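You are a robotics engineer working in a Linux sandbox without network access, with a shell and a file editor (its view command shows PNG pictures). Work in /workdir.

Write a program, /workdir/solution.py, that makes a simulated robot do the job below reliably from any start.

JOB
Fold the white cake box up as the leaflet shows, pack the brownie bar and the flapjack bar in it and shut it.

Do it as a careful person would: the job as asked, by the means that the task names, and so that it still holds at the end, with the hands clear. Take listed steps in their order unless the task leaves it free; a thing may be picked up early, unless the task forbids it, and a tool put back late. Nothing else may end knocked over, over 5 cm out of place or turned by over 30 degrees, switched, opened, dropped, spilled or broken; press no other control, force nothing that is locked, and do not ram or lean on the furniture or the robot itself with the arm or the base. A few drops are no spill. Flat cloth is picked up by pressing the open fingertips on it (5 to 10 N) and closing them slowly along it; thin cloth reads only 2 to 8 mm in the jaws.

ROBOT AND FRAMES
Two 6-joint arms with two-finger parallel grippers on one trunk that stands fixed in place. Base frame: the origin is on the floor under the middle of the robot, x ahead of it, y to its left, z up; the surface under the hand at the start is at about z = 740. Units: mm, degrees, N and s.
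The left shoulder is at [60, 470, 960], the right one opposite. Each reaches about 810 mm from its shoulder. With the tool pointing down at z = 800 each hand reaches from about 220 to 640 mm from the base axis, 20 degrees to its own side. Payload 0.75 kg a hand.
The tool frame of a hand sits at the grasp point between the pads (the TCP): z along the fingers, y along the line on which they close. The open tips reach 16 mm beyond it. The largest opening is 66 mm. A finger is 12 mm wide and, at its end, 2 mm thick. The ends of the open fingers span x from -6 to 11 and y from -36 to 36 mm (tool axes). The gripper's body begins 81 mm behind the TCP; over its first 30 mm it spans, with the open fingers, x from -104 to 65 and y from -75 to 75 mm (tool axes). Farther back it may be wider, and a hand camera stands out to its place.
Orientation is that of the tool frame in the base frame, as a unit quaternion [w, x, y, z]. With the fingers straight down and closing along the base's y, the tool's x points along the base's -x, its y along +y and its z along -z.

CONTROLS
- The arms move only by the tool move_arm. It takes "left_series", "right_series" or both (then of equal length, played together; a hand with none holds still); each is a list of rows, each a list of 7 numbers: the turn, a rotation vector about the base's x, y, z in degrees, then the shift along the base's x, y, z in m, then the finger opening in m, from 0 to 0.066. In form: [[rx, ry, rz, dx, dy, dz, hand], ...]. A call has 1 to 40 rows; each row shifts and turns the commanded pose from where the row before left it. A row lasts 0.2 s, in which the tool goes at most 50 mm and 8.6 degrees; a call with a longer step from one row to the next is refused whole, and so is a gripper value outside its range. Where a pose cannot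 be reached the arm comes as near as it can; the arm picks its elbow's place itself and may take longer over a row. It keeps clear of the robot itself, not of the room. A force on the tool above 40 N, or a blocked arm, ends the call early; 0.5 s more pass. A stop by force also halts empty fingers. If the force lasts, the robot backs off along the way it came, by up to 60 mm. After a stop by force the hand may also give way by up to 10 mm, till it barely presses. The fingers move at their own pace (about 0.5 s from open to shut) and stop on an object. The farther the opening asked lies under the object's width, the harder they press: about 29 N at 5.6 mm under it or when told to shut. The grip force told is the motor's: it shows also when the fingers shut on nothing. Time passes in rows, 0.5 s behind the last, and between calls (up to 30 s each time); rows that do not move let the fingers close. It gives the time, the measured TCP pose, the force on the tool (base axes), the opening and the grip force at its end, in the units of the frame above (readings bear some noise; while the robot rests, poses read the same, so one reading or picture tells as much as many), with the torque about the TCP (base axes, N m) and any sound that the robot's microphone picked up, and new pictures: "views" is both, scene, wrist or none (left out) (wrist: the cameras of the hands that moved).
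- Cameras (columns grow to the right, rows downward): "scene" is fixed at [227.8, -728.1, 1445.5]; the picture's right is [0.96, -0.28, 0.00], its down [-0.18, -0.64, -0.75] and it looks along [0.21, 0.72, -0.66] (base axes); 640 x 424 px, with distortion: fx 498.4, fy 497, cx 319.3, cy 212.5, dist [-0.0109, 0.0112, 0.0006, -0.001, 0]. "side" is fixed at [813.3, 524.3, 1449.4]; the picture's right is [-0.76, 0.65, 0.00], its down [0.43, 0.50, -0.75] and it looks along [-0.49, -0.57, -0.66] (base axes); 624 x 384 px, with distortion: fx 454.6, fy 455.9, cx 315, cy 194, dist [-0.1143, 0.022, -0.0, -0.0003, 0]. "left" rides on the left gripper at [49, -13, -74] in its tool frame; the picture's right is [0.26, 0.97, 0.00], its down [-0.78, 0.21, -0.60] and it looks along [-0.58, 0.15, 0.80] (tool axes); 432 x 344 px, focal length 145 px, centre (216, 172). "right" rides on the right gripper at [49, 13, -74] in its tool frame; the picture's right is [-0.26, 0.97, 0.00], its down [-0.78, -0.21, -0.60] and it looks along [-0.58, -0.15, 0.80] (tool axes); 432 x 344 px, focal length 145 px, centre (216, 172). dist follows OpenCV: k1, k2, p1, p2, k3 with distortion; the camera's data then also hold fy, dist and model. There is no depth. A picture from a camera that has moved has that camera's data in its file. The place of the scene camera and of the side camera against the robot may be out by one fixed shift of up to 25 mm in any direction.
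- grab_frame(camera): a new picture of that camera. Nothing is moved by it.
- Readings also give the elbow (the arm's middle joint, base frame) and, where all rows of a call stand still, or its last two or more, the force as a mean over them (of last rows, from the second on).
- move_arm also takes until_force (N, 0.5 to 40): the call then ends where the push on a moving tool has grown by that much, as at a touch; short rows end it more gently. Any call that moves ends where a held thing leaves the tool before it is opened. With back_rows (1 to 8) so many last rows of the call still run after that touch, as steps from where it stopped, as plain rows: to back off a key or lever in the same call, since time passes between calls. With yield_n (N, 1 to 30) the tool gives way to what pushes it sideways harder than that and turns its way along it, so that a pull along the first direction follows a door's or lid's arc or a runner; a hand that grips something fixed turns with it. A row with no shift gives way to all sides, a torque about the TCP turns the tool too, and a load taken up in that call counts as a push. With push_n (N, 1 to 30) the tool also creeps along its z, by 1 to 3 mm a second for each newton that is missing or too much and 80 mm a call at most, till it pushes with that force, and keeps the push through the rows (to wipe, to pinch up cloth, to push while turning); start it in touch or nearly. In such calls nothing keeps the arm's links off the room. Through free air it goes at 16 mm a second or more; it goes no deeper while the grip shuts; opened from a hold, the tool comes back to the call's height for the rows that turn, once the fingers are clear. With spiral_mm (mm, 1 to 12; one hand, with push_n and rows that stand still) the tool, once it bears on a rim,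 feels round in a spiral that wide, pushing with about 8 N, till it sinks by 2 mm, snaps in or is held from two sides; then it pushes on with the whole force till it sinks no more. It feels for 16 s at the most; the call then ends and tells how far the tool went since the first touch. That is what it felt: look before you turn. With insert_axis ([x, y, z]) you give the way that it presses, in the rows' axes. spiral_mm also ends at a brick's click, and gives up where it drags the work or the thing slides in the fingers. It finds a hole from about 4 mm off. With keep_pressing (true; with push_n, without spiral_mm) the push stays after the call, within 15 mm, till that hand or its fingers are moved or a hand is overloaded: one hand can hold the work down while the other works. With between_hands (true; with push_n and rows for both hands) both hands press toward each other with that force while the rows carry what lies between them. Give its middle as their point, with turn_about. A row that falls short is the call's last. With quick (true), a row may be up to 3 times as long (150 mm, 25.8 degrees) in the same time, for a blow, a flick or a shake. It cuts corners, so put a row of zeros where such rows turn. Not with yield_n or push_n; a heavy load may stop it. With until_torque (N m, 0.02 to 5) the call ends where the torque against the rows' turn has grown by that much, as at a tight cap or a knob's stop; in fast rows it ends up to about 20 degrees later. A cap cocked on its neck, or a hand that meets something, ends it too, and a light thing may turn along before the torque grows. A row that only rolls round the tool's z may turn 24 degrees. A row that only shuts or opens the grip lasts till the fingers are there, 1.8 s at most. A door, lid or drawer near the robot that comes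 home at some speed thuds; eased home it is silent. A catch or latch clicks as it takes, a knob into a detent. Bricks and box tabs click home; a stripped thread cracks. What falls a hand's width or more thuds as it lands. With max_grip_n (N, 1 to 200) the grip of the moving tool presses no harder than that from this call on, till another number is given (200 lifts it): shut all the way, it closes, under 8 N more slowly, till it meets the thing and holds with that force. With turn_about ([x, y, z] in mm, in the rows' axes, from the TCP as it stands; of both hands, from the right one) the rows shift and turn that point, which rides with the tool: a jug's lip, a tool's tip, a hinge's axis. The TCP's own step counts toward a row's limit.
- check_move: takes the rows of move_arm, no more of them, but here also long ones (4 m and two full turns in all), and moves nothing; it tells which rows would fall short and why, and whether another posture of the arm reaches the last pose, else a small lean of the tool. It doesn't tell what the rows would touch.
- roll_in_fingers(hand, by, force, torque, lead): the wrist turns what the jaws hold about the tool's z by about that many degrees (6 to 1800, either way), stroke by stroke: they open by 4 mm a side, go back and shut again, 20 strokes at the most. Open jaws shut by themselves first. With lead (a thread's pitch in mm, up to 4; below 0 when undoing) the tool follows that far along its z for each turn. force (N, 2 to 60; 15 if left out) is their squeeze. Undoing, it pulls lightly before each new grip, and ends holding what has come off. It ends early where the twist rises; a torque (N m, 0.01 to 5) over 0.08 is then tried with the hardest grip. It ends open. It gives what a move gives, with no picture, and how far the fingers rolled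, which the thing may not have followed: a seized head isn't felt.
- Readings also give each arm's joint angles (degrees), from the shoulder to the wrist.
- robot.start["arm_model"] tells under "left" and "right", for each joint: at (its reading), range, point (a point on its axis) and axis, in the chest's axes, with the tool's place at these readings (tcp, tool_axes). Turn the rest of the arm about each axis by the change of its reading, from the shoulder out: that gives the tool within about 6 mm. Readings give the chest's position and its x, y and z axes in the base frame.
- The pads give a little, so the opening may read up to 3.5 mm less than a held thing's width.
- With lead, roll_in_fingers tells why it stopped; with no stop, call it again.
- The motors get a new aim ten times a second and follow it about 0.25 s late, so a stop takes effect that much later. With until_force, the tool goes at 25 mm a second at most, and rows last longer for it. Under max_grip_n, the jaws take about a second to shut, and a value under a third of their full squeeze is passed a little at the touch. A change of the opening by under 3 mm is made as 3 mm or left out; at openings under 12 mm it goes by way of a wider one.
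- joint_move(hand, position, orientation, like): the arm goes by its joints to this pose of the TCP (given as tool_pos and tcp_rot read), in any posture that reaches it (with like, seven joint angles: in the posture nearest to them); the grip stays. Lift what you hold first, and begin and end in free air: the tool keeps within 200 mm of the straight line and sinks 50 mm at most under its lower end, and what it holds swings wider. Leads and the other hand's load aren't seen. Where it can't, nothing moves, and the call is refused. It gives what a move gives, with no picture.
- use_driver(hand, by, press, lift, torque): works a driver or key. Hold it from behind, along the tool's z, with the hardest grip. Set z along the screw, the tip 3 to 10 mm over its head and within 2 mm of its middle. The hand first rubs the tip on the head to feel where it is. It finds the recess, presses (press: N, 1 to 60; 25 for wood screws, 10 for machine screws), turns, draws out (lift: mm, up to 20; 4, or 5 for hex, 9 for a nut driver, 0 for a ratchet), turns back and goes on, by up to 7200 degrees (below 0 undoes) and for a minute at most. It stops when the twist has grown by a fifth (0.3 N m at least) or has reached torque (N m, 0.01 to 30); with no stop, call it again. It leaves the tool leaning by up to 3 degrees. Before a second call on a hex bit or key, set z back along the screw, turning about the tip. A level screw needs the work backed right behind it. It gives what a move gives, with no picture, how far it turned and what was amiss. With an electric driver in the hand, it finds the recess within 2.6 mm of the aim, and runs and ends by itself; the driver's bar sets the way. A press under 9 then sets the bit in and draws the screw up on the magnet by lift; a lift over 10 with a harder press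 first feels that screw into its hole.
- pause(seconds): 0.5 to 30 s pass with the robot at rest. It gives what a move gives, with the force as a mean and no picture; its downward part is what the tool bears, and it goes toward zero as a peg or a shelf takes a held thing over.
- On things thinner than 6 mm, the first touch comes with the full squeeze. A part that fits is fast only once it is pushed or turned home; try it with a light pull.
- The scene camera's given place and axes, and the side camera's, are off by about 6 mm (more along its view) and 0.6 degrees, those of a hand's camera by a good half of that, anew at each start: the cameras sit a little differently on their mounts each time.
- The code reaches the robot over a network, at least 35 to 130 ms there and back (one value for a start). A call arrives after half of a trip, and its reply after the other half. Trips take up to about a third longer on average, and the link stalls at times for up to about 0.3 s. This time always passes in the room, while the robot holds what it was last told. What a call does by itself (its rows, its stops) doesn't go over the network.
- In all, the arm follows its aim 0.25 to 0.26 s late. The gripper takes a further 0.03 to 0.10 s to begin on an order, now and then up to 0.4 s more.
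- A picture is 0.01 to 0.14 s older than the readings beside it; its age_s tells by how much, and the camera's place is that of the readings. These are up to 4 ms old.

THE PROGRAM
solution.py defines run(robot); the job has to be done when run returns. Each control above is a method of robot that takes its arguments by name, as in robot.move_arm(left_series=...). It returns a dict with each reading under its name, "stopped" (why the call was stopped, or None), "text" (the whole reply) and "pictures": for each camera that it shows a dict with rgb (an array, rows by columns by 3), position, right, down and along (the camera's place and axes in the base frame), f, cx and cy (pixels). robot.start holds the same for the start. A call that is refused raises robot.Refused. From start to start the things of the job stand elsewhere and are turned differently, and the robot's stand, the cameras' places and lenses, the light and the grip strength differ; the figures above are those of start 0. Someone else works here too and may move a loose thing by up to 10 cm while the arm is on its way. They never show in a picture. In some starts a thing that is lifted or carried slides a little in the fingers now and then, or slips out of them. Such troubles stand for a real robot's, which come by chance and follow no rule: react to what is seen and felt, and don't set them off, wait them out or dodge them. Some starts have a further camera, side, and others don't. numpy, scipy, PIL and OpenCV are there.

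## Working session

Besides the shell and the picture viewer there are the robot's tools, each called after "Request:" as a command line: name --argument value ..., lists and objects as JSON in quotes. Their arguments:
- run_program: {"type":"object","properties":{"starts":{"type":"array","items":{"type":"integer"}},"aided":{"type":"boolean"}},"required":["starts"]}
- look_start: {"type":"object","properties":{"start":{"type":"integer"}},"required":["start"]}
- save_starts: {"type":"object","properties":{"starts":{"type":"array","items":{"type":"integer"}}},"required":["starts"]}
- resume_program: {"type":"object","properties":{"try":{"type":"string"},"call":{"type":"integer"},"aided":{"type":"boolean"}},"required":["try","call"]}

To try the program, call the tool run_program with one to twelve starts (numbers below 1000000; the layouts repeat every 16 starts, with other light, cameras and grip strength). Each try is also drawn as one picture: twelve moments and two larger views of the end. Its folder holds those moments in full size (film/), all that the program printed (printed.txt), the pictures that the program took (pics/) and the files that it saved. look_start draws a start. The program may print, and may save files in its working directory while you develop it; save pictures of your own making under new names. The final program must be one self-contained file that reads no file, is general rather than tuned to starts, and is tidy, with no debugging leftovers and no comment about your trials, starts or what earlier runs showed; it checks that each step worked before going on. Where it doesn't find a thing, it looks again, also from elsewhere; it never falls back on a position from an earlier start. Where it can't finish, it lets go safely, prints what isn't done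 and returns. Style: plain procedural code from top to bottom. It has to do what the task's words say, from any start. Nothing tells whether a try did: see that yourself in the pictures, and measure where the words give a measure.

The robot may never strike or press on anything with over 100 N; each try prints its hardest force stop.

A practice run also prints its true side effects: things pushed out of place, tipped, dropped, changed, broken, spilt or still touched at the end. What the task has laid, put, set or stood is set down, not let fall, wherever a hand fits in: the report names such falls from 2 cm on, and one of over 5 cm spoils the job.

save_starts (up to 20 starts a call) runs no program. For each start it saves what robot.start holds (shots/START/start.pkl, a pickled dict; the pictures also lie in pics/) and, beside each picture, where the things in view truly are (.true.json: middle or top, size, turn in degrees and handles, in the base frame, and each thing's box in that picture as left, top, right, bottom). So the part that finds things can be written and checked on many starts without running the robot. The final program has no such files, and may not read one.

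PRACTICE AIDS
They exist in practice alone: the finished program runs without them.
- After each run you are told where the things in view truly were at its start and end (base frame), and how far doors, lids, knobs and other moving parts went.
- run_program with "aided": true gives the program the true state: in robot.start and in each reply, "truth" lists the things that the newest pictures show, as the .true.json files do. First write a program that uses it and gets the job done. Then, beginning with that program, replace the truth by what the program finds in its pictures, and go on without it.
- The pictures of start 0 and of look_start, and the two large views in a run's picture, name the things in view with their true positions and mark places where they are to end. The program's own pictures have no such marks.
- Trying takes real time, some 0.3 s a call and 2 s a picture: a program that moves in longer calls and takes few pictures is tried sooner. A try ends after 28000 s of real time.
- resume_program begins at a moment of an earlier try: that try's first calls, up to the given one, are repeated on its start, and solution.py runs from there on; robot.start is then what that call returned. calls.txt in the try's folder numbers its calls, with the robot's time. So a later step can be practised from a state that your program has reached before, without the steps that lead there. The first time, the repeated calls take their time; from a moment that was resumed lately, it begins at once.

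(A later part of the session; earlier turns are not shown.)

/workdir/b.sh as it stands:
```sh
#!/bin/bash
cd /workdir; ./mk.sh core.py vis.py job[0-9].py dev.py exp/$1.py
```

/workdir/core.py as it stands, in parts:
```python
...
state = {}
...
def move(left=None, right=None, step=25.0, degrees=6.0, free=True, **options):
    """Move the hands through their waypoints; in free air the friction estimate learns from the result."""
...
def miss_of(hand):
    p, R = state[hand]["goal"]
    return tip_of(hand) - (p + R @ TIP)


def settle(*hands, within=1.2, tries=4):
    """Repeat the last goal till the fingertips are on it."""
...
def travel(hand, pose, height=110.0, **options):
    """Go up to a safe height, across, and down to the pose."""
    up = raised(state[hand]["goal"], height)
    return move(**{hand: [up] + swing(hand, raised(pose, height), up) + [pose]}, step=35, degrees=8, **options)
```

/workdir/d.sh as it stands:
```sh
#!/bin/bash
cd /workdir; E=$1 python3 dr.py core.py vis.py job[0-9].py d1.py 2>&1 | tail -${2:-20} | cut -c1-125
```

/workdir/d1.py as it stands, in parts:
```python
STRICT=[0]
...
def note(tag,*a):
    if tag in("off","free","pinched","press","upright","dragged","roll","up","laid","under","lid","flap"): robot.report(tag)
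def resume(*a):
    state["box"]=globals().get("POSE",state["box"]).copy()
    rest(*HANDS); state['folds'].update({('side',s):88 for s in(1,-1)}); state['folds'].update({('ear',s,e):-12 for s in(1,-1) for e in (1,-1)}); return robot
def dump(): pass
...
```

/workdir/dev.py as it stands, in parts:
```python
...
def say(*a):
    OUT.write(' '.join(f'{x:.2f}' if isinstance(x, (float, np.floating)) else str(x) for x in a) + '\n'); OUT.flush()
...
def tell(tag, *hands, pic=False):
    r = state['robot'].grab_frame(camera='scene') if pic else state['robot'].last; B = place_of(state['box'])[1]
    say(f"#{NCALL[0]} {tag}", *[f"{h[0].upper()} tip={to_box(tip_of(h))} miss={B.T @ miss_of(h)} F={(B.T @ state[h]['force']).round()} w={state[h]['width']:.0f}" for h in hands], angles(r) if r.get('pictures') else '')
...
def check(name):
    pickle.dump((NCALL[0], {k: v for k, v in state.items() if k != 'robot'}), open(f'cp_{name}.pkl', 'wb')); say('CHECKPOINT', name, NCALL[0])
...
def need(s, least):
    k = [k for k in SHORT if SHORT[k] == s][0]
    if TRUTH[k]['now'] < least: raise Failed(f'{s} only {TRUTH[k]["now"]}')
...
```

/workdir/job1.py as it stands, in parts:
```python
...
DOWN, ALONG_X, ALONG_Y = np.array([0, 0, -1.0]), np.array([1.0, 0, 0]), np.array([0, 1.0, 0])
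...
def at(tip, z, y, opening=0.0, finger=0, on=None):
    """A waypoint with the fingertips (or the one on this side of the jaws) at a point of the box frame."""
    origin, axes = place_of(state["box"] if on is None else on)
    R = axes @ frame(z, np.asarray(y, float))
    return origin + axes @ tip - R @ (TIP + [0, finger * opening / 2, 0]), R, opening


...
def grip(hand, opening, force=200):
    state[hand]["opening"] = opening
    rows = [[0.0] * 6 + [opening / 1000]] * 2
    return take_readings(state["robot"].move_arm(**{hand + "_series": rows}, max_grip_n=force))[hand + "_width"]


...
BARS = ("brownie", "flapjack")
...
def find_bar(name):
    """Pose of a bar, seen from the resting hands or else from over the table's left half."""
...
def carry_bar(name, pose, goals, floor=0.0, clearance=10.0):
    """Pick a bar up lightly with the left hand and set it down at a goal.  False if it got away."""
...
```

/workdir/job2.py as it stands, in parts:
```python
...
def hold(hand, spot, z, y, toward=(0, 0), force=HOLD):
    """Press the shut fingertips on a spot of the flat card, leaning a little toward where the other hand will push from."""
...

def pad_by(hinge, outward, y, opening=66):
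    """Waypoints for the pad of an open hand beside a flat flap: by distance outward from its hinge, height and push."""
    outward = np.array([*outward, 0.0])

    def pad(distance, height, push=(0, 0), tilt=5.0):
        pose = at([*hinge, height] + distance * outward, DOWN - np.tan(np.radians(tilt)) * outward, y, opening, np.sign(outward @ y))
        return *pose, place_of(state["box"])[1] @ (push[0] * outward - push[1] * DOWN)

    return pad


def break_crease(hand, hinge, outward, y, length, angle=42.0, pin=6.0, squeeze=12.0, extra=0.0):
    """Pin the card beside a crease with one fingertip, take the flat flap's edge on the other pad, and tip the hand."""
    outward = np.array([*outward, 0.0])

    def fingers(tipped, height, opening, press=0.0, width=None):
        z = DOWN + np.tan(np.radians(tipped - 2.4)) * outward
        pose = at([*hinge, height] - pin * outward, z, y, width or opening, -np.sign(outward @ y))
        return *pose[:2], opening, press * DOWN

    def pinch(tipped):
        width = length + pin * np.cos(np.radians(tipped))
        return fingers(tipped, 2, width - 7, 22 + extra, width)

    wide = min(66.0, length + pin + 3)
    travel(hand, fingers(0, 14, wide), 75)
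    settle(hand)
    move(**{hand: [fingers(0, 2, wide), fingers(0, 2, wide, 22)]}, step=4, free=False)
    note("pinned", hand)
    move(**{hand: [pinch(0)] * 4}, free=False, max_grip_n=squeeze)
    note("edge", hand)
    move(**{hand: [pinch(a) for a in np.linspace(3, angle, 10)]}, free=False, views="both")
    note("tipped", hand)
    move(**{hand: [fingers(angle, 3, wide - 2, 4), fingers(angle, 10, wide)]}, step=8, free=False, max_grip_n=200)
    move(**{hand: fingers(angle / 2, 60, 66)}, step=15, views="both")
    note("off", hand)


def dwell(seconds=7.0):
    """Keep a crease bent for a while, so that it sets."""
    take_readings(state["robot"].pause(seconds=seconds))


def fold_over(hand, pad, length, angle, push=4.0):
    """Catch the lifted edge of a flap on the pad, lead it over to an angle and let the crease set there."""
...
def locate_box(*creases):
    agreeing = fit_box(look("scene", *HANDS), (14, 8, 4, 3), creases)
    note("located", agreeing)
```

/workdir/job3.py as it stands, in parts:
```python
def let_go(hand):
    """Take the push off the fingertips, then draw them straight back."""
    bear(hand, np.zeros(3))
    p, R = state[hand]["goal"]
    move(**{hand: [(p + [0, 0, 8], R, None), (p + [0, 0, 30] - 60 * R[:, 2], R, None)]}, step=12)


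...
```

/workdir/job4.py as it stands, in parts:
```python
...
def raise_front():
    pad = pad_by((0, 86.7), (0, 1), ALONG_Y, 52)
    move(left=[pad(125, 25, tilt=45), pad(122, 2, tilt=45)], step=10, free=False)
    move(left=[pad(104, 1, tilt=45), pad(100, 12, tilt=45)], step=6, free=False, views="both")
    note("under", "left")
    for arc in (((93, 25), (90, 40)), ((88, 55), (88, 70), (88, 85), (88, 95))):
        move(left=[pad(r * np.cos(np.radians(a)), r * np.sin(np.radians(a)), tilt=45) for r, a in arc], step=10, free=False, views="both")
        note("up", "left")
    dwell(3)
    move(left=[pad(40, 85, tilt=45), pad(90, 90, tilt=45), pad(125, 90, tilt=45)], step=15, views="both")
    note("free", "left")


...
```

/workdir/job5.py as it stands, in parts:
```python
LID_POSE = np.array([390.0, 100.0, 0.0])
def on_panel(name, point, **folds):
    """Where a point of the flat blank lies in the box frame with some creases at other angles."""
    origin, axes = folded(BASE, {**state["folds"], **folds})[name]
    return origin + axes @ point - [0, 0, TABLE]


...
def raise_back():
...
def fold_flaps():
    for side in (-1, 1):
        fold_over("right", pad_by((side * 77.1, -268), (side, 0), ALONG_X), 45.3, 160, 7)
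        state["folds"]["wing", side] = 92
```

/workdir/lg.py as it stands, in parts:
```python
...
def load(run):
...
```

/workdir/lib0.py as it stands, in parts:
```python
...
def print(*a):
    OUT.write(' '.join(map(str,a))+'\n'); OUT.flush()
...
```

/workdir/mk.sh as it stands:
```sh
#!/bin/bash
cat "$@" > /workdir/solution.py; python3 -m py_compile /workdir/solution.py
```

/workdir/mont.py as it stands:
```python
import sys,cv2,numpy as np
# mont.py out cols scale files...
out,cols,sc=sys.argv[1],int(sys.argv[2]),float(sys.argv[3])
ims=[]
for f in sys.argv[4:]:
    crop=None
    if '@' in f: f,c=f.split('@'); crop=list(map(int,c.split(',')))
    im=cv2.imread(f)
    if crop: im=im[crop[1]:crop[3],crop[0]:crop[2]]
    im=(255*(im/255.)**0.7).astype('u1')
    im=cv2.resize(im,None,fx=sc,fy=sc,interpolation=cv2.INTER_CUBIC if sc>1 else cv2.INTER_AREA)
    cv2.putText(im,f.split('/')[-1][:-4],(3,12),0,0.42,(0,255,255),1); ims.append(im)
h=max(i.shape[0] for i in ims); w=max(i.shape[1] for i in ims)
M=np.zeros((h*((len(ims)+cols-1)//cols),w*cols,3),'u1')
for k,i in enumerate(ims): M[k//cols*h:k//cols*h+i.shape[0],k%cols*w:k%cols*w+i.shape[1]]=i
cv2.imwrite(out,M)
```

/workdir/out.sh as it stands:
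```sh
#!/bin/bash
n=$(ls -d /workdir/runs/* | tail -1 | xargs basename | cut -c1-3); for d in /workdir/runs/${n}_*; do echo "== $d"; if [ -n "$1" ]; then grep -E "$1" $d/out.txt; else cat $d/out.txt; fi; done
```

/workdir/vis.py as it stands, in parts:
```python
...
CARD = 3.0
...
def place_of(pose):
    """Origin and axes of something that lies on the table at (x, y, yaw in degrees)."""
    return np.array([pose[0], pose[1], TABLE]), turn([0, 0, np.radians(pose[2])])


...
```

```bash
cd /workdir && ./out.sh | cut -c1-220
```

```text
== /workdir/runs/052_start13
#324 front gripped 8.80
#329 shifted L tip=[-1.  84.2 28.6] miss=[-1.   0.8 -1.4] F=[11. -9. -5.] w=9 dbox [-1.  2.  0.] RS=90 LS=90 RBE=86 LBE=87 FW=90 WT=90 IW=90
#334 located [319  54 129] [389.9 102.1   0.2] RS=88 LS=90 RFE=88 LFE=88 RBE=88 LBE=88 FW=90 WT=90 IW=90 | true dbox [-0.9 -0.1 -0.2] WT=89
CHECKPOINT shifted 335
#339 pinned R tip=[ -97.9 -245.2    1.5] miss=[ 0.3 -0.2  0.7] F=[ 5.  8. 28.] w=54 
#340 edge R tip=[ -95.9 -245.3    1.4] miss=[ 0.8 -0.3  0.5] F=[-7. -9. 25.] w=50 
#341 tipped R tip=[ -91.4 -244.8   17.3] miss=[-0.5  0.2  0.1] F=[-14. -11.  24.] w=45 dbox [-0.9 -0.1 -0.2] RW=43
#343 off R tip=[-102.5 -242.7   72.1] miss=[0.  2.3 2.1] F=[12. 12. -4.] w=66 dbox [ 0.1 -0.1 -0.2] RW=17
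#346 located [294 115 111] [390.7 102.7   0.5] RS=88 LS=90 RFE=88 LFE=88 RBE=88 LBE=88 FW=90 WT=90 IW=90 RW=16 | true dbox [-0.7 -0.7 -0.5] 
#352 pinned R tip=[  96.5 -246.6    1.1] miss=[-1.7 -1.6  0.3] F=[13. 10. 28.] w=54 
#353 edge R tip=[  95.6 -246.8    1.6] miss=[-1.1 -1.8  0.6] F=[12.  9. 21.] w=52 
#354 tipped R tip=[  89.  -247.2   18.4] miss=[-1.8 -2.2  1.2] F=[17. 16. 19.] w=48 dbox [-0.7 -0.7 -0.5] LW=47
#356 off R tip=[ 101.4 -246.2   67.9] miss=[-1.2 -1.2 -2.1] F=[-13. -11.   0.] w=66 dbox [-0.7 -0.7 -0.5] LW=19
#359 located [331  98  43] [391.  102.2   0.3] RS=88 LS=90 RFE=88 LFE=88 RBE=88 LBE=88 FW=90 WT=90 IW=90 RW=16 LW=18 | true dbox [-1.  -0.2 -0.3] 
#363 pinned R tip=[   3.8 -321.8    3.8] miss=[3.8 2.1 2.9] F=[15. 11. 28.] w=53 
#364 edge R tip=[   3.7 -326.2    3.6] miss=[ 3.7 -3.8  2.7] F=[ 8.  2. 23.] w=44 
#365 tipped R tip=[   2.2 -321.    15.1] miss=[ 2.2 -3.3 -0.7] F=[ -8. -15.  21.] w=42 dbox [-2.  -0.2 -0.3] 
#367 off R tip=[  -1.5 -326.8   68.2] miss=[-1.5  2.  -0.7] F=[12. 12. -5.] w=66 dbox [-2.   2.8 -0.3] 
FAILED LF only 0.2
```

```bash
cd /workdir && python3 - <<'E'
s=open('job2.py').read()
i=s.index('def break_crease'); j=s.index('def dwell')
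s=s[:i]+'''def break_crease(hand, hinge, outward, y, length, angle=42.0, pin=6.0, extra=0.0):
    """Pin the card beside a crease with one fingertip, take the flat flap's edge on the other pad, and tip the hand."""
    outward, shift = np.array([*outward, 0.0]), np.zeros(3)

    def fingers(tipped, height, opening, press=0.0, width=None):
        z = DOWN + np.tan(np.radians(tipped - 2.4)) * outward
        pose = at([*hinge, height] - pin * outward, z, y, width or opening, -np.sign(outward @ y))
        return pose[0] + shift, pose[1], opening, press * DOWN

    def pinch(tipped):
        width = length + pin * np.cos(np.radians(tipped))
        return fingers(tipped, 2, width - 7, 22 + extra, width)

    wide = min(66.0, length + pin + 5)
    travel(hand, fingers(0, 14, wide), 75)
    for _ in range(4):
        settle(hand)
        move(**{hand: [fingers(0, 2, wide), fingers(0, 2, wide, 22)]}, step=4, free=False)
        note("pinned", hand)
        off = (miss_of(hand) + shift) * [1, 1, 0]
        if abs(off @ place_of(state["box"])[1] @ outward) < 2:
            break
        shift -= 0.8 * off
        move(**{hand: [fingers(0, 3, wide), fingers(0, 14, wide)]}, step=4, free=False)
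    move(**{hand: [pinch(0)] * 4}, free=False, max_grip_n=12)
    note("edge", hand)
    caught = state[hand]["width"] > length + pin - 5
    if caught:
        move(**{hand: [pinch(a) for a in np.linspace(3, angle, 10)]}, free=False, views="both")
        note("tipped", hand)
    move(**{hand: [fingers(angle * caught, 3, wide - 4, 4), fingers(angle * caught, 10, wide)]}, step=8, free=False, max_grip_n=200)
    move(**{hand: fingers(angle * caught / 2, 60, 66)}, step=15, views="both")
    note("off", hand)
    return caught


'''+s[j:]
open('job2.py','w').write(s)
E
cat > exp/e28.py <<'E'
POSE=LID_POSE
def run(robot):
    robot=resume(robot,'052_start13/cp_end.pkl'); STRICT[0]=2
    try:
        locate_box()
        break_crease("right", (0, -303), (0, -1), ALONG_Y, 44.9, 36)
        need("LF", 5)
        state["folds"]["flap"] = 14
        locate_box("flap"); check('loose')
        raise_back(); check('laid'); fold_flaps()
    except Failed as e: say('FAILED',e)
    finally: dump()
E
./b.sh e28
```

```text
(no output)
```

Request:
resume_program --try "052_start13" --call 367 --aided true

```text
start 13: the program ran to its end; ended at 818 s after 54 calls; force stops 0; side effects: cake box lid is still touched; picture: runs/053_start13/film.png
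truly, at the start (base frame, mm): white cake box middle [364.0, -102.0, 742.0], turned 156.0 degrees; brownie bar middle [355.0, 180.0, 749.0], turned 138.0 degrees; white cake box inside top [363.0, -104.0, 743.0], turned 156.0 degrees; flapjack bar middle [493.0, 163.0, 749.0], turned 89.0 degrees; white cake box back wall middle [318.0, -206.0, 742.0], turned to -0.0 degrees (shut 90.0, open 0.0); white cake box right side middle [264.0, -59.0, 742.0], turned to 0.0 degrees (shut 90.0, open 0.0); white cake box right back ear middle [220.0, -162.0, 742.0], turned to 0.0 degrees (shut 90.0, open 0.0); white cake box left side middle [463.0, -146.0, 742.0], turned to -0.0 degrees (shut 90.0, open 0.0); white cake box front wall middle [409.0, 2.0, 742.0], turned to -0.0 degrees (shut 90.0, open 0.0); white cake box left back ear middle [418.0, -249.0, 742.0], turned to 0.0 degrees (shut 90.0, open 0.0); white cake box right front ear middle [310.0, 44.0, 742.0], turned to -0.0 degrees (shut 90.0, open 0.0); white cake box wall top middle [421.0, 29.0, 742.0], turned to 0.0 degrees (shut 90.0, open 0.0); white cake box lid middle [275.0, -305.0, 741.0], turned to 0.0 degrees (shut 90.0, open 0.0); white cake box left front ear middle [508.0, -42.0, 742.0], turned to 0.0 degrees (shut 90.0, open 0.0); white cake box right lid wing middle [184.0, -269.0, 742.0], turned to 0.0 degrees (shut 90.0, open 0.0); white cake box inner wall middle [433.0, 56.0, 742.0], turned to 0.0 degrees (shut 90.0, open 0.0)
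truly, at the end (base frame, mm): white cake box middle [389.0, 107.0, 743.0], turned 180.0 degrees; brownie bar middle [473.0, 296.0, 749.0], turned 81.0 degrees; white cake box inside top [389.0, 105.0, 744.0], turned 180.0 degrees; flapjack bar middle [328.0, 292.0, 749.0], turned 89.0 degrees; white cake box lid middle [388.0, -115.0, 741.0], turned to 0.0 degrees (shut 90.0, open 0.0); white cake box back wall middle [388.0, -7.0, 741.0], turned to 1.0 degrees (shut 90.0, open 0.0); white cake box left lid wing middle [461.0, -118.0, 762.0], turned to 101.3 degrees (shut 90.0, open 0.0); white cake box right lid wing middle [313.0, -118.0, 762.0], turned to 97.3 degrees (shut 90.0, open 0.0); white cake box right back ear middle [336.0, 22.0, 768.0], turned to 88.5 degrees (shut 90.0, open 0.0); white cake box left back ear middle [441.0, 22.0, 768.0], turned to 87.9 degrees (shut 90.0, open 0.0); white cake box lid flap middle [387.0, -217.0, 748.0], turned to 16.9 degrees (shut 90.0, open 0.0); white cake box right side middle [307.0, 107.0, 770.0], turned to 90.3 degrees (shut 90.0, open 0.0); white cake box left side middle [470.0, 106.0, 770.0], turned to 89.9 degrees (shut 90.0, open 0.0); leaflet middle [663.0, -145.0, 873.0], turned -78.0 degrees; white cake box inner wall middle [389.0, 186.0, 771.0], turned to 89.8 degrees (shut 90.0, open 0.0); white cake box wall top middle [389.0, 189.0, 798.0], turned to 89.4 degrees (shut 90.0, open 0.0)
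truly, parts that move: white cake box back wall turns from 90 (shut) to 0 (open) degrees: -0 at the start, -1.2 to 90.5 on the way, 1 at the end; white cake box right side turns from 90 (shut) to 0 (open) degrees: 0 at the start, 0 to 90.3 on the way, 90.3 at the end; white cake box right back ear turns from 90 (shut) to 0 (open) degrees: 0 at the start, 0 to 90 on the way, 88.5 at the end; white cake box left side turns from 90 (shut) to 0 (open) degrees: -0 at the start, -0 to 89.9 on the way, 89.9 at the end; white cake box front wall turns from 90 (shut) to 0 (open) degrees: -0 at the start, -0 to 89.9 on the way, 89.5 at the end; white cake box left back ear turns from 90 (shut) to 0 (open) degrees: 0 at the start, 0 to 90 on the way, 87.9 at the end; white cake box right front ear turns from 90 (shut) to 0 (open) degrees: -0 at the start, -0 to 89.6 on the way, 89.6 at the end; white cake box wall top turns from 90 (shut) to 0 (open) degrees: 0 at the start, 0 to 90.6 on the way, 89.4 at the end
```

```bash
cd /workdir && ./out.sh | cut -c1-220 | sed 's/RS=88 LS=90 RFE=88 LFE=88 RBE=88 LBE=88 FW=90 WT=90 IW=90//'
```

```text
== /workdir/runs/053_start13
#370 located [296  88  48] [389.8 104.3   0. ]  RW=16 LW=18 | true dbox [-0.8  0.7 -0. ] RS=90 RBE=86 LBE=87 FW=90 WT=89 IW=90 RW=17 LW=19
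#376 pinned R tip=[   2.  -323.9    1.3] miss=[2.  1.  0.4] F=[ 6.  5. 23.] w=56 
#377 edge R tip=[   1.8 -322.9    1.4] miss=[ 1.8 -0.5  0.4] F=[-4. -3. 18.] w=53 
#378 tipped R tip=[   1.8 -320.7   16.1] miss=[ 1.8 -2.9  0.3] F=[ -8. -13.  23.] w=44 dbox [-0.8 -0.3 -0. ] LF=39
#380 off R tip=[   1.8 -327.8   68.3] miss=[ 1.8  1.  -0.6] F=[11. 11. -4.] w=66 dbox [-0.8  0.7 -0. ] LF=15
#383 located [300  94  45] [389.6 104.9  -0.1]  RW=16 LW=18 LF=16 | true dbox [-0.6  0.1  0.1] 
CHECKPOINT loose 383
#387 touch L tip=[3.5 0.8 6.2] miss=[3.5 0.8 4.2] F=[-6.  6. 10.] w=0 
#388 press L tip=[4.  0.4 5.8] miss=[0. 0. 0.] F=[ 6. -9. 18.] w=0 
#390 under R tip=[   0.4 -324.9   15.6] miss=[ 0.4 -1.1  0.5] F=[-10.  -5.   6.] w=40 dbox [ 0.4 -0.9  0.1] LS=90
#391 up R tip=[  -3.3 -278.3  135.8] miss=[-3.3 -0.9  0.7] F=[-3. -2. -8.] w=40 dbox [ 0.4 -0.9  0.1] RFE=90 BW=19 LID=13 LF=19
#392 up R tip=[  -3.7 -130.2  244.5] miss=[-3.7 -2.7  0. ] F=[-12. -12.  -4.] w=40 dbox [ 0.4 -0.9  0.1] RBE=88 LBE=88 BW=65
#393 up R tip=[ -3.2  -8.8 244.2] miss=[-3.2 -3.1  2.9] F=[-15. -19.  -5.] w=40 dbox [ 0.4 -0.9  0.1] RBE=90 LBE=90 BW=90 LID=18
#394 laid R tip=[  -0.7 -327.5   56.9] miss=[-0.7 -0.3 -0. ] F=[4. 2. 4.] w=40 dbox [ 0.4 -0.9  0.1] RBE=89 LBE=88 BW=15 LID=1 LF=16
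#397 laid R tip=[   2.7 -329.9    7.1] miss=[ 2.7 -0.8  0.6] F=[-3. -1.  4.] w=16 dbox [0.4 0.1 0.1] BW=1
#400 tray L tip=[ 0.1 35.8 85.9] miss=[ 2.2  1.6 -0. ] F=[ 8. -7. -7.] w=0 dbox [-0.6  0.1  0.1] 
#403 touch L tip=[   0.7 -186.5    5.6] miss=[ 0.7 -1.5  3.6] F=[-8. 14.  7.] w=0 
#404 press L tip=[   0.7 -186.9    5. ] miss=[0. 0. 0.] F=[  9. -12.  18.] w=0 
#405 free R tip=[  -2.3 -361.2   65. ] miss=[-2.3 -0.4  0.9] F=[10.  2. -8.] w=40 dbox [-0.6  1.1  0.1] tilt 1 
CHECKPOINT laid 405
#412 over R tip=[ -12.3 -270.3   14.8] miss=[-1.6 -2.3 -3.4] F=[-7. -3.  6.] w=66 dbox [-0.6  1.1  0.1] tilt 1 RW=163
#413 free R tip=[ -68.7 -268.2   66.6] miss=[ 0.6 -0.2  3.5] F=[ 8. 10. -6.] w=66 dbox [-0.6  1.1  0.1] tilt 1 RW=97
#420 over R tip=[   6.  -269.4   12.4] miss=[-4.6 -1.4 -5.8] F=[4. 3. 6.] w=66 dbox [-0.6  2.1  0.1] tilt 1 LW=170
#421 free R tip=[  68.1 -270.9   62.4] miss=[-1.1 -2.9 -0.8] F=[-15. -11.   0.] w=66 dbox [-0.6  2.1  0.1] tilt 1 LW=101
```

```bash
cd /workdir && python3 - <<'E'
s=open('job2.py').read()
s=s.replace('def pad_by(hinge, outward, y, opening=66):','def pad_by(hinge, outward, y, opening=66, tilt=5.0):').replace('def pad(distance, height, push=(0, 0), tilt=5.0):','def pad(distance, height, push=(0, 0)):')
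open('job2.py','w').write(s)
s=open('job4.py').read()
s=s.replace('pad_by((0, 86.7), (0, 1), ALONG_Y, 52)','pad_by((0, 86.7), (0, 1), ALONG_Y, 52, 45)').replace(', tilt=45)',')')
open('job4.py','w').write(s)
s=open('job5.py').read()
s+='''    fold_flap()


def fold_flap():
    fold_over("right", pad_by((0, -303), (0, -1), ALONG_Y, 25, 35), 44.9, 146, 4)
    state["folds"]["flap"] = 88


def behind_lid(back, lid, along=135.0, lean=1.2, force=0.0):
    """Waypoint of the right fingertips on the outside of the lid."""
    return *at(on_panel("lid", (0, -139.7 - along, -2), back=back, lid=lid), (0, lean, -1), ALONG_X), force * DOWN


def stand_lid():
    def on_wing(back, opening, height=0):
        point = on_panel(("wing", -1), (-100, -250, 1.5), back=back, lid=0.25 * back)
        return at(point + [0, 0, height], (-0.1, np.tan(np.radians(30 - 0.9 * back)), -1), ALONG_X, opening)

    let_go("left")
    hold("left", (0, 0), (0.1, -0.65, -1), -ALONG_X)
    travel("right", on_wing(0, 30, 45), 90)
    move(right=on_wing(0, 30), step=10)
    note("wing gripped", grip("right", 0, 8))
    move(right=[on_wing(a, 0) for a in (10, 20, 30, 40, 48)], step=15, free=False)
    dwell(4)
    tell("lid", "right", pic=True)
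    move(right=[on_wing(a, 0) for a in (35, 22)], step=15, free=False)
    grip("right", 30)
    move(right=on_wing(22, 30, 70), step=15, views="both")
    note("lid", "right")
    check("lifted")
    low = at((0, -335, 40), (0, 1.2, -1), ALONG_X)
    move(right=[at((-60, -340, 170), (0, 0.8, -1), ALONG_X), low, at((0, -283, 25), (0, 1.2, -1), ALONG_X)], step=25, views="both")
    note("under", "right")
    for arc in ((15, 25, 35, 45), (55, 65, 75, 85, 92)):
        move(right=[behind_lid(a, min(20, 0.5 * a)) for a in arc], step=15, free=False, views="both")
        note("up", "right")
    dwell()
    move(right=[behind_lid(a, 8) for a in (75, 60, 45, 30)], step=20, free=False, views="both")
    note("free", "right")
    state["folds"].update(back=50, lid=6)
    let_go("left")


def pack():
    for name, y in zip(BARS, (22, -40)):
        origin, axes = place_of(state["box"])
        spot = np.array([*(origin + axes @ [0, y, 0])[:2], state["box"][2]])
        note("packed", carry_bar(name, find_bar(name), [spot + [0, 0, 90], spot - [0, 0, 90]], CARD, 70))
        tell("packed", "left", pic=True)


def shut():
    rim = (0.1, -1, -1), -ALONG_X
    travel("left", at((0, 84, 70), *rim), 110)
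    settle("left", within=2)
    move(left=[at((0, 84, 58), *rim), (*at((0, 84, 56), *rim), 12 * DOWN)], step=4, free=False)
    note("rim", "left")
    travel("right", behind_lid(30, 0)[:3], 150)
    move(right=[behind_lid(a, min(20, 0.3 * a), lean=1) for a in (45, 55, 65, 75, 85, 91)], step=20, free=False, views="both")
    note("up", "right")
    for arc in ((30, 36), (42, 48), (55, 62)):
        move(right=[behind_lid(91, a, lean=0.8) for a in arc], step=8, free=False, views="both")
        note("lid", "right")
    check("ajar")
    tuck()


def tuck():
    rim = (0.1, -1, -1), -ALONG_X
    move(left=[at((0, 84, 58), *rim), at((0, 88, 62), *rim), at((0, 110, 66), *rim)], step=8, free=False)
    move(right=[behind_lid(91, a, lean=0.8) for a in (68, 73)], step=5, free=False, views="both")
    note("lid", "right")
    move(right=behind_lid(91, 75, lean=0.8, force=8), step=5, free=False, views="both")
    note("landed", "right")
    for y in (86, 80, 74):
        move(left=(*at((0, y, 67), *rim), -6 * ALONG_Y), step=3, free=False, views="both")
        note("flap", "left", "right")
    move(left=at((0, 74, 61), *rim), right=behind_lid(91, 79, lean=0.8, force=8), step=2, free=False, views="both")
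    note("flap", "left", "right")
    move(left=[at((0, 100, 64), *rim), at((0, 140, 90), *rim)], step=8, free=False)
    move(right=[behind_lid(91, 90, lean=0.8, force=8), behind_lid(90, 90, lean=0.8, force=15)], step=5, free=False)
    dwell()
    tell("home", "right", pic=True)
    let_go("right")
    tell("off", "right", pic=True)
    dwell(20)
    tell("later", "right", pic=True)
'''
s=s.replace("45.3, 160, 7)","45.3, 155, 7)")
open('job5.py','w').write(s)
E
cat > exp/e29.py <<'E'
POSE=LID_POSE
def run(robot):
    robot=resume(robot,'053_start13/cp_end.pkl'); STRICT[0]=2
    try:
        state['folds'].update({'back':0,'lid':0,('wing',1):99,('wing',-1):97})
        fold_flap(); check('flap'); stand_lid(); check('stood'); pack(); check('packed'); shut()
    except Failed as e: say('FAILED',e)
    finally: dump()
E
sed 's/pack(); //' exp/e29.py > exp/e29d.py; ./d.sh e29d 30; ./b.sh e29
```

```text
free                         t=25 hands 159 plate 134 leaf 90 table 46 extra 999 q3>71 |q4|<66 q5>35 |q6|<53 F 24 [ 17.  11. 
press                        t=34 hands 300 plate 110 leaf 122 table 36 extra 999 q3>99 |q4|<68 q5>24 |q6|<97 F 24 [-11.  12.
lid                          t=54 hands 126 plate 61 leaf 138 table 67 extra 999 q3>60 |q4|<60 q5>31 |q6|<150 F 23 [-12.  -8.
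under                        t=58 hands 250 plate 116 leaf 113 table 13 extra 999 q3>107 |q4|<87 q5>46 |q6|<124 F 23 [-14.  -
up                           t=61 hands 187 plate 120 leaf 121 table 26 extra 999 q3>108 |q4|<86 q5>43 |q6|<73 F 23 [ 15.   3
up                           t=65 hands 68 plate 178 leaf 195 table 153 extra 999 q3>80 |q4|<68 q5>39 |q6|<102 F 0 0
free                         t=75 hands 80 plate 143 leaf 162 table 97 extra 999 q3>84 |q4|<77 q5>39 |q6|<99 F 0 0
up                           t=88 hands 145 plate 111 leaf 127 table 44 extra 999 q3>76 |q4|<83 q5>24 |q6|<112 F 24 [ 11. -12
lid                          t=90 hands 110 plate 189 leaf 205 table 185 extra 999 q3>61 |q4|<40 q5>44 |q6|<127 F 0 0
lid                          t=91 hands 90 plate 176 leaf 194 table 166 extra 999 q3>55 |q4|<31 q5>48 |q6|<129 F 0 0
lid                          t=93 hands 74 plate 158 leaf 178 table 139 extra 999 q3>48 |q4|<30 q5>48 |q6|<131 F 0 0
lid                          t=97 hands 71 plate 117 leaf 145 table 59 extra 999 q3>45 |q4|<83 q5>39 |q6|<131 F 0 0
flap                         t=101 hands 46 plate 120 leaf 150 table 68 extra 999 q3>44 |q4|<81 q5>39 |q6|<131 F 0 0
flap                         t=102 hands 41 plate 120 leaf 150 table 69 extra 999 q3>122 |q4|<81 q5>39 |q6|<45 F 0 0
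flap                         t=104 hands 35 plate 120 leaf 150 table 69 extra 999 q3>122 |q4|<81 q5>38 |q6|<46 F 0 0
flap                         t=106 hands 32 plate 118 leaf 147 table 63 extra 999 q3>43 |q4|<83 q5>38 |q6|<131 F 0 0
```

Request:
resume_program --try "053_start13" --call 421 --aided true

```text
start 13: the program ran to its end; ended at 1009 s after 73 calls; force stops 0; side effects: cake box lid is still touched; cb flapjack was dropped, not set down; flapjack bar was let fall 5 cm into its place; picture: runs/054_start13/film.png
truly, at the start (base frame, mm): white cake box middle [364.0, -102.0, 742.0], turned 156.0 degrees; brownie bar middle [355.0, 180.0, 749.0], turned 138.0 degrees; white cake box inside top [363.0, -104.0, 743.0], turned 156.0 degrees; flapjack bar middle [493.0, 163.0, 749.0], turned 89.0 degrees; white cake box back wall middle [318.0, -206.0, 742.0], turned to -0.0 degrees (shut 90.0, open 0.0); white cake box right side middle [264.0, -59.0, 742.0], turned to 0.0 degrees (shut 90.0, open 0.0); white cake box right back ear middle [220.0, -162.0, 742.0], turned to 0.0 degrees (shut 90.0, open 0.0); white cake box left side middle [463.0, -146.0, 742.0], turned to -0.0 degrees (shut 90.0, open 0.0); white cake box front wall middle [409.0, 2.0, 742.0], turned to -0.0 degrees (shut 90.0, open 0.0); white cake box left back ear middle [418.0, -249.0, 742.0], turned to 0.0 degrees (shut 90.0, open 0.0); white cake box right front ear middle [310.0, 44.0, 742.0], turned to -0.0 degrees (shut 90.0, open 0.0); white cake box wall top middle [421.0, 29.0, 742.0], turned to 0.0 degrees (shut 90.0, open 0.0); white cake box lid middle [275.0, -305.0, 741.0], turned to 0.0 degrees (shut 90.0, open 0.0); white cake box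 left front ear middle [508.0, -42.0, 742.0], turned to 0.0 degrees (shut 90.0, open 0.0); white cake box right lid wing middle [184.0, -269.0, 742.0], turned to 0.0 degrees (shut 90.0, open 0.0); white cake box inner wall middle [433.0, 56.0, 742.0], turned to 0.0 degrees (shut 90.0, open 0.0)
truly, at the end (base frame, mm): white cake box middle [400.0, 103.0, 742.0], turned 180.0 degrees; brownie bar middle [473.0, 297.0, 749.0], turned 80.0 degrees; white cake box inside top [400.0, 101.0, 743.0], turned 180.0 degrees; flapjack bar middle [327.0, 292.0, 749.0], turned 89.0 degrees; white cake box lid flap middle [400.0, 159.0, 902.0], turned to 14.2 degrees (shut 90.0, open 0.0); white cake box lid middle [400.0, 74.0, 844.0], turned to 60.2 degrees (shut 90.0, open 0.0); white cake box right lid wing middle [325.0, 89.0, 830.0], turned to 96.2 degrees (shut 90.0, open 0.0); white cake box wall top middle [400.0, 186.0, 795.0], turned to 89.8 degrees (shut 90.0, open 0.0); white cake box front wall middle [400.0, 190.0, 768.0], turned to 89.5 degrees (shut 90.0, open 0.0); white cake box inner wall middle [400.0, 183.0, 768.0], turned to 89.4 degrees (shut 90.0, open 0.0); white cake box left lid wing middle [473.0, 89.0, 830.0], turned to 101.1 degrees (shut 90.0, open 0.0); white cake box right side middle [318.0, 103.0, 768.0], turned to 90.3 degrees (shut 90.0, open 0.0); white cake box right back ear middle [348.0, 19.0, 768.0], turned to 89.2 degrees (shut 90.0, open 0.0); white cake box back wall middle [400.0, 13.0, 768.0], turned to 82.4 degrees (shut 90.0, open 0.0); white cake box left side middle [481.0, 103.0, 768.0], turned to 89.9 degrees (shut 90.0, open 0.0); white cake box left back ear middle [452.0, 19.0, 768.0], turned to 89.2 degrees (shut 90.0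, open 0.0)
truly, parts that move: white cake box back wall turns from 90 (shut) to 0 (open) degrees: -0 at the start, -0 to 90.5 on the way, 82.4 at the end; white cake box right side turns from 90 (shut) to 0 (open) degrees: 0 at the start, 0 to 90.3 on the way, 90.3 at the end; white cake box right back ear turns from 90 (shut) to 0 (open) degrees: 0 at the start, 0 to 90 on the way, 89.2 at the end; white cake box left side turns from 90 (shut) to 0 (open) degrees: -0 at the start, -0 to 89.9 on the way, 89.9 at the end; white cake box front wall turns from 90 (shut) to 0 (open) degrees: -0 at the start, -0 to 90.5 on the way, 89.5 at the end; white cake box left back ear turns from 90 (shut) to 0 (open) degrees: 0 at the start, 0 to 90 on the way, 89.2 at the end; white cake box right front ear turns from 90 (shut) to 0 (open) degrees: -0 at the start, -0 to -0 on the way, -0 at the end; white cake box wall top turns from 90 (shut) to 0 (open) degrees: 0 at the start, 0 to 89.9 on the way, 89.8 at the end
```

```bash
cd /workdir && ./out.sh | cut -c1-220 | sed 's/RS=88 LS=90 RFE=88 LFE=88 RBE=88 LBE=88 FW=90 WT=90 IW=90//'
```

```text
== /workdir/runs/054_start13
#428 over R tip=[  -3.9 -262.9   26.8] miss=[-3.9  1.  -3.2] F=[-5. -5.  5.] w=26 dbox [-0.6  2.1  0.1] tilt 1 RS=90 LS=90 RBE=88 LBE=88 FW=90 WT=89 IW=90 BW=1 RW=97 LW=101 LF=151
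#429 free R tip=[  -0.9 -317.7   65.9] miss=[-0.9  0.1 -1.2] F=[11.  5. -8.] w=25 dbox [-0.6  2.1  0.1] tilt 1 LF=89
CHECKPOINT flap 429
#434 touch L tip=[ 1.  -0.9  6. ] miss=[ 1.  -0.9  4. ] F=[-6.  6. 10.] w=0 
#435 press L tip=[ 1.2 -1.1  5.6] miss=[0. 0. 0.] F=[ 8. -9. 15.] w=0 
#438 wing gripped 3.10
#441 lid R tip=[ -76.3 -159.3  147.3] miss=[-2.  -1.7 -0.5] F=[ -9. -16.  -1.] w=3 dbox [-0.6  2.1  0.1] BW=53 LID=5 RW=94 LF=72
#444 lid R tip=[ -74.3 -228.   159.4] miss=[-0.  -4.8 -3. ] F=[-2. -2. -7.] w=30 dbox [-0.6  2.1  0.1] BW=7 LID=2 RW=96
CHECKPOINT lifted 444
#445 under R tip=[   5.1 -292.8   22.2] miss=[ 5.1 -9.8 -2.8] F=[-12. -22.  10.] w=0 dbox [-0.6  4.1  1.1] BW=0 LID=12 LF=75
#446 up R tip=[ -11.3 -174.2  158.7] miss=[-11.3  10.2  -1.2] F=[-2. -3. -7.] w=0 dbox [-0.6  7.1  1.1] BW=56 LID=8
#447 up R tip=[-16.4 -27.2 188. ] miss=[-16.4  10.3   7. ] F=[-11. -15.   1.] w=0 dbox [-0.6  7.1  1.1] RBE=90 LBE=90 BW=90 LID=23
#449 free R tip=[  -1.9 -231.3  116.5] miss=[-1.9  9.8  8.1] F=[2. 3. 4.] w=0 dbox [-0.6  7.1  1.1] RBE=89 LBE=88 BW=42 LID=9
CHECKPOINT stood 451
#454 bar brownie 0.67 [476. 295.  80.] [475. 295.  80.] (0, 0)
#457 gripped 39.80
#457 set down 39.80
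#459 packed False
#460 packed L tip=[ 82.7 189.7  80.6] miss=[-2.5 -0.5  0.6] F=[-1.  0. -8.] w=55 dbox [-0.6  7.1  1.1] 
#463 bar flapjack 0.69 [330. 292.  90.] [330. 291.  89.] (0, 0)
#466 gripped 44.50
  STOP 467 stopped in row 7 (left hand): the held thing left the tool; the commanded pose is now the 
#467 set down 23.10
#469 packed False
#470 packed L tip=[-45.9 162.2  82.8] miss=[-0.3  0.2 -0. ] F=[-3.  2. -1.] w=55 dbox [-0.6  7.1  1.1] 
CHECKPOINT packed 470
#473 rim L tip=[ 0.  84.  59.5] miss=[ 0.  -0.   3.5] F=[ 2. -2. 19.] w=0 
#475 up R tip=[-14.1 -35.9 179.3] miss=[-14.1   4.8  -2.4] F=[-12. -14.  -0.] w=0 dbox [0.4 7.1 1.1] RBE=90 LBE=90 BW=90 LID=21
#476 lid R tip=[-11.7  -3.4 162.3] miss=[-11.7   3.9  -2.2] F=[-14. -20.  -1.] w=0 dbox [0.4 7.1 1.1] LID=37
#477 lid R tip=[-11.6  18.4 144. ] miss=[-11.6   4.6  -1.7] F=[-13. -19.  -0.] w=0 dbox [0.4 7.1 1.1] LID=48
#478 lid R tip=[-10.1  40.2 118.5] miss=[-10.1   7.3  -0.4] F=[-15. -23.   1.] w=0 dbox [0.4 7.1 1.1] LID=63
CHECKPOINT ajar 478
#480 lid R tip=[-12.7  48.9  95. ] miss=[-12.7   5.9  -0.1] F=[-16. -22.   3.] w=0 dbox [-3.6 11.1  1.1] LID=74
#481 landed R tip=[-3.5 39.1 75.3] miss=[ -3.5  -5.3 -15.2] F=[-10. -12.   5.] w=0 dbox [3.4 2.1 0.1] LID=82 LF=62
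#482 flap L tip=[ 0.6 81.1 69.6] miss=[ 0.6 -4.9  2.6] F=[-8.  6.  5.] w=0 R tip=[-2.5 38.3 74. ] miss=[ -2.5  -6.  -16.6] F=[ -7. -10.   4.] w=0 dbox [3.4 1.1 0.1] LF=59
#483 flap L tip=[ 1.6 75.1 69.4] miss=[ 1.6 -4.9  2.4] F=[-8.  6.  4.] w=0 R tip=[-0.5 36.8 72.9] miss=[ -0.5  -7.6 -17.7] F=[-6. -9.  4.] w=0 dbox [ 5.4 -2.9  1.1] BW=90 LID=85 LF=53
#484 flap L tip=[ 1.9 70.1 70.6] miss=[ 1.9 -3.9  3.6] F=[-9.  9.  7.] w=0 R tip=[-0.1 36.4 72.3] miss=[ -0.1  -8.  -18.2] F=[ -7. -10.   6.] w=0 dbox [ 5.4 -5.9  1.1] LID=86 LF=50
#485 flap L tip=[ 1.8 73.9 63.8] miss=[ 1.8 -0.1  2.8] F=[2. 0. 7.] w=0 R tip=[-14.7  49.7  68.2] miss=[-14.7   3.1 -13.2] F=[-17. -26.   7.] w=0 dbox [ 5.4 -6.9  1.1] BW=90 LF=35
#489 home R tip=[-6.8 50.8 61.6] miss=[-6.8  2.5  3.6] F=[11. 10.  8.] w=0 dbox [12.4 -2.9  0.1] BW=88 LID=92 LF=-13
#492 off R tip=[ -9.2  16.4 138.9] miss=[-0.2  0.7 -2. ] F=[16. 22. -3.] w=0 dbox [10.4 -1.9  0.1] BW=83 LID=61 LF=14
#494 later R tip=[ -9.4  14.7 142.5] miss=[-0.4 -1.   1.7] F=[ 7.  9. -2.] w=0 dbox [10.4 -1.9  0.1] LID=60
```

```bash
cd /workdir && grep -h -E "^#[0-9]+ (bar|gripped|set down)" runs/0[2-4]*/out.txt | cut -c1-90 | tail -48; python3 - <<'E'
import json
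t=json.load(open('/workdir/shots/13/pics/000_scene.true.json')) if __import__('os').path.exists('/workdir/shots/13/pics/000_scene.true.json') else None
t=t['things'] if isinstance(t,dict) else t
for a in t:
    if 'bar' in a['name'] or a['name']=='white cake box' or 'inside' in a['name']: print(a)
E
cd runs/054_start13/pics; ls | grep png | tr '\n' ' '
```

```text
#14 bar brownie 0.68 [357. 180. 136.] [357. 178. 136.] (0, 0)
#18 gripped 39.80
#18 set down 39.80
#23 bar brownie 0.67 [354. 181. 134.] [355. 179. 134.] (0, 0)
#27 gripped 41.50
#29 set down 40.50
#34 bar flapjack 0.70 [495. 162.  90.] [495. 162.  89.] (0, 0)
#37 gripped 44.90
#40 set down 44.50
#14 bar brownie 0.66 [327. 215.  80.] [326. 213.  80.] (0, 0)
#17 gripped 39.80
#17 set down 39.80
#22 bar brownie 0.66 [328. 214.  80.] [326. 212.  80.] (0, 0)
#25 gripped 42.20
#27 set down 39.00
#35 bar flapjack 0.69 [461. 152.  60.] [460. 152.  60.] (0, 0)
#39 gripped 44.20
#42 set down 44.20
{'name': 'white cake box', 'centre': [364.0, -102.0, 742.0], 'size': [163.0, 173.0, 3.0], 'yaw': 156.0, 'tilt': 0, 'foot_top_z': [740.0, 743.0], 'box': [265, 195, 376, 286]}
{'name': 'brownie bar', 'centre': [355.0, 180.0, 749.0], 'size': [46.0, 100.0, 18.0], 'yaw': 138.0, 'tilt': 0, 'foot_top_z': [740.0, 758.0], 'box': [149, 306, 216, 340]}
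{'name': 'white cake box inside', 'top': [363.0, -104.0, 743.0], 'size': [136.0, 136.0], 'yaw': 156.0}
{'name': 'flapjack bar', 'centre': [493.0, 163.0, 749.0], 'size': [46.0, 100.0, 18.0], 'yaw': 89.0, 'tilt': 0, 'foot_top_z': [740.0, 758.0], 'box': [132, 233, 180, 287]}
484_right.png 484_scene.png 491_scene.png 492_right.png 492_scene.png 504_scene.png 507_right.png 507_scene.png 508_right.png 508_scene.png 509_right.png 509_scene.png 510_right.png 510_scene.png 512_right.png 512_scene.png 515_left.png 515_right.png 515_scene.png 517_left.png 523_scene.png 524_left.png 524_right.png 524_scene.png 526_left.png 533_scene.png 538_right.png 538_scene.png 539_right.png 539_scene.png 540_right.png 540_scene.png 541_right.png 541_scene.png 543_right.png 543_scene.png 544_right.png 544_scene.png 545_left.png 545_scene.png 546_left.png 546_scene.png 547_left.png 547_scene.png 548_left.png 548_right.png 548_scene.png 552_scene.png 555_scene.png 557_scene.png 
```

```bash
cd /workdir/runs/054_start13/pics; python3 /workdir/mont.py /workdir/v/a.png 3 1.4 484_scene.png@130,60,470,330 504_scene.png@130,60,470,330 507_scene.png@130,60,470,330 512_scene.png@130,60,470,330 541_scene.png@130,60,470,330 543_scene.png@130,60,470,330
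```

```text
(no output)
```

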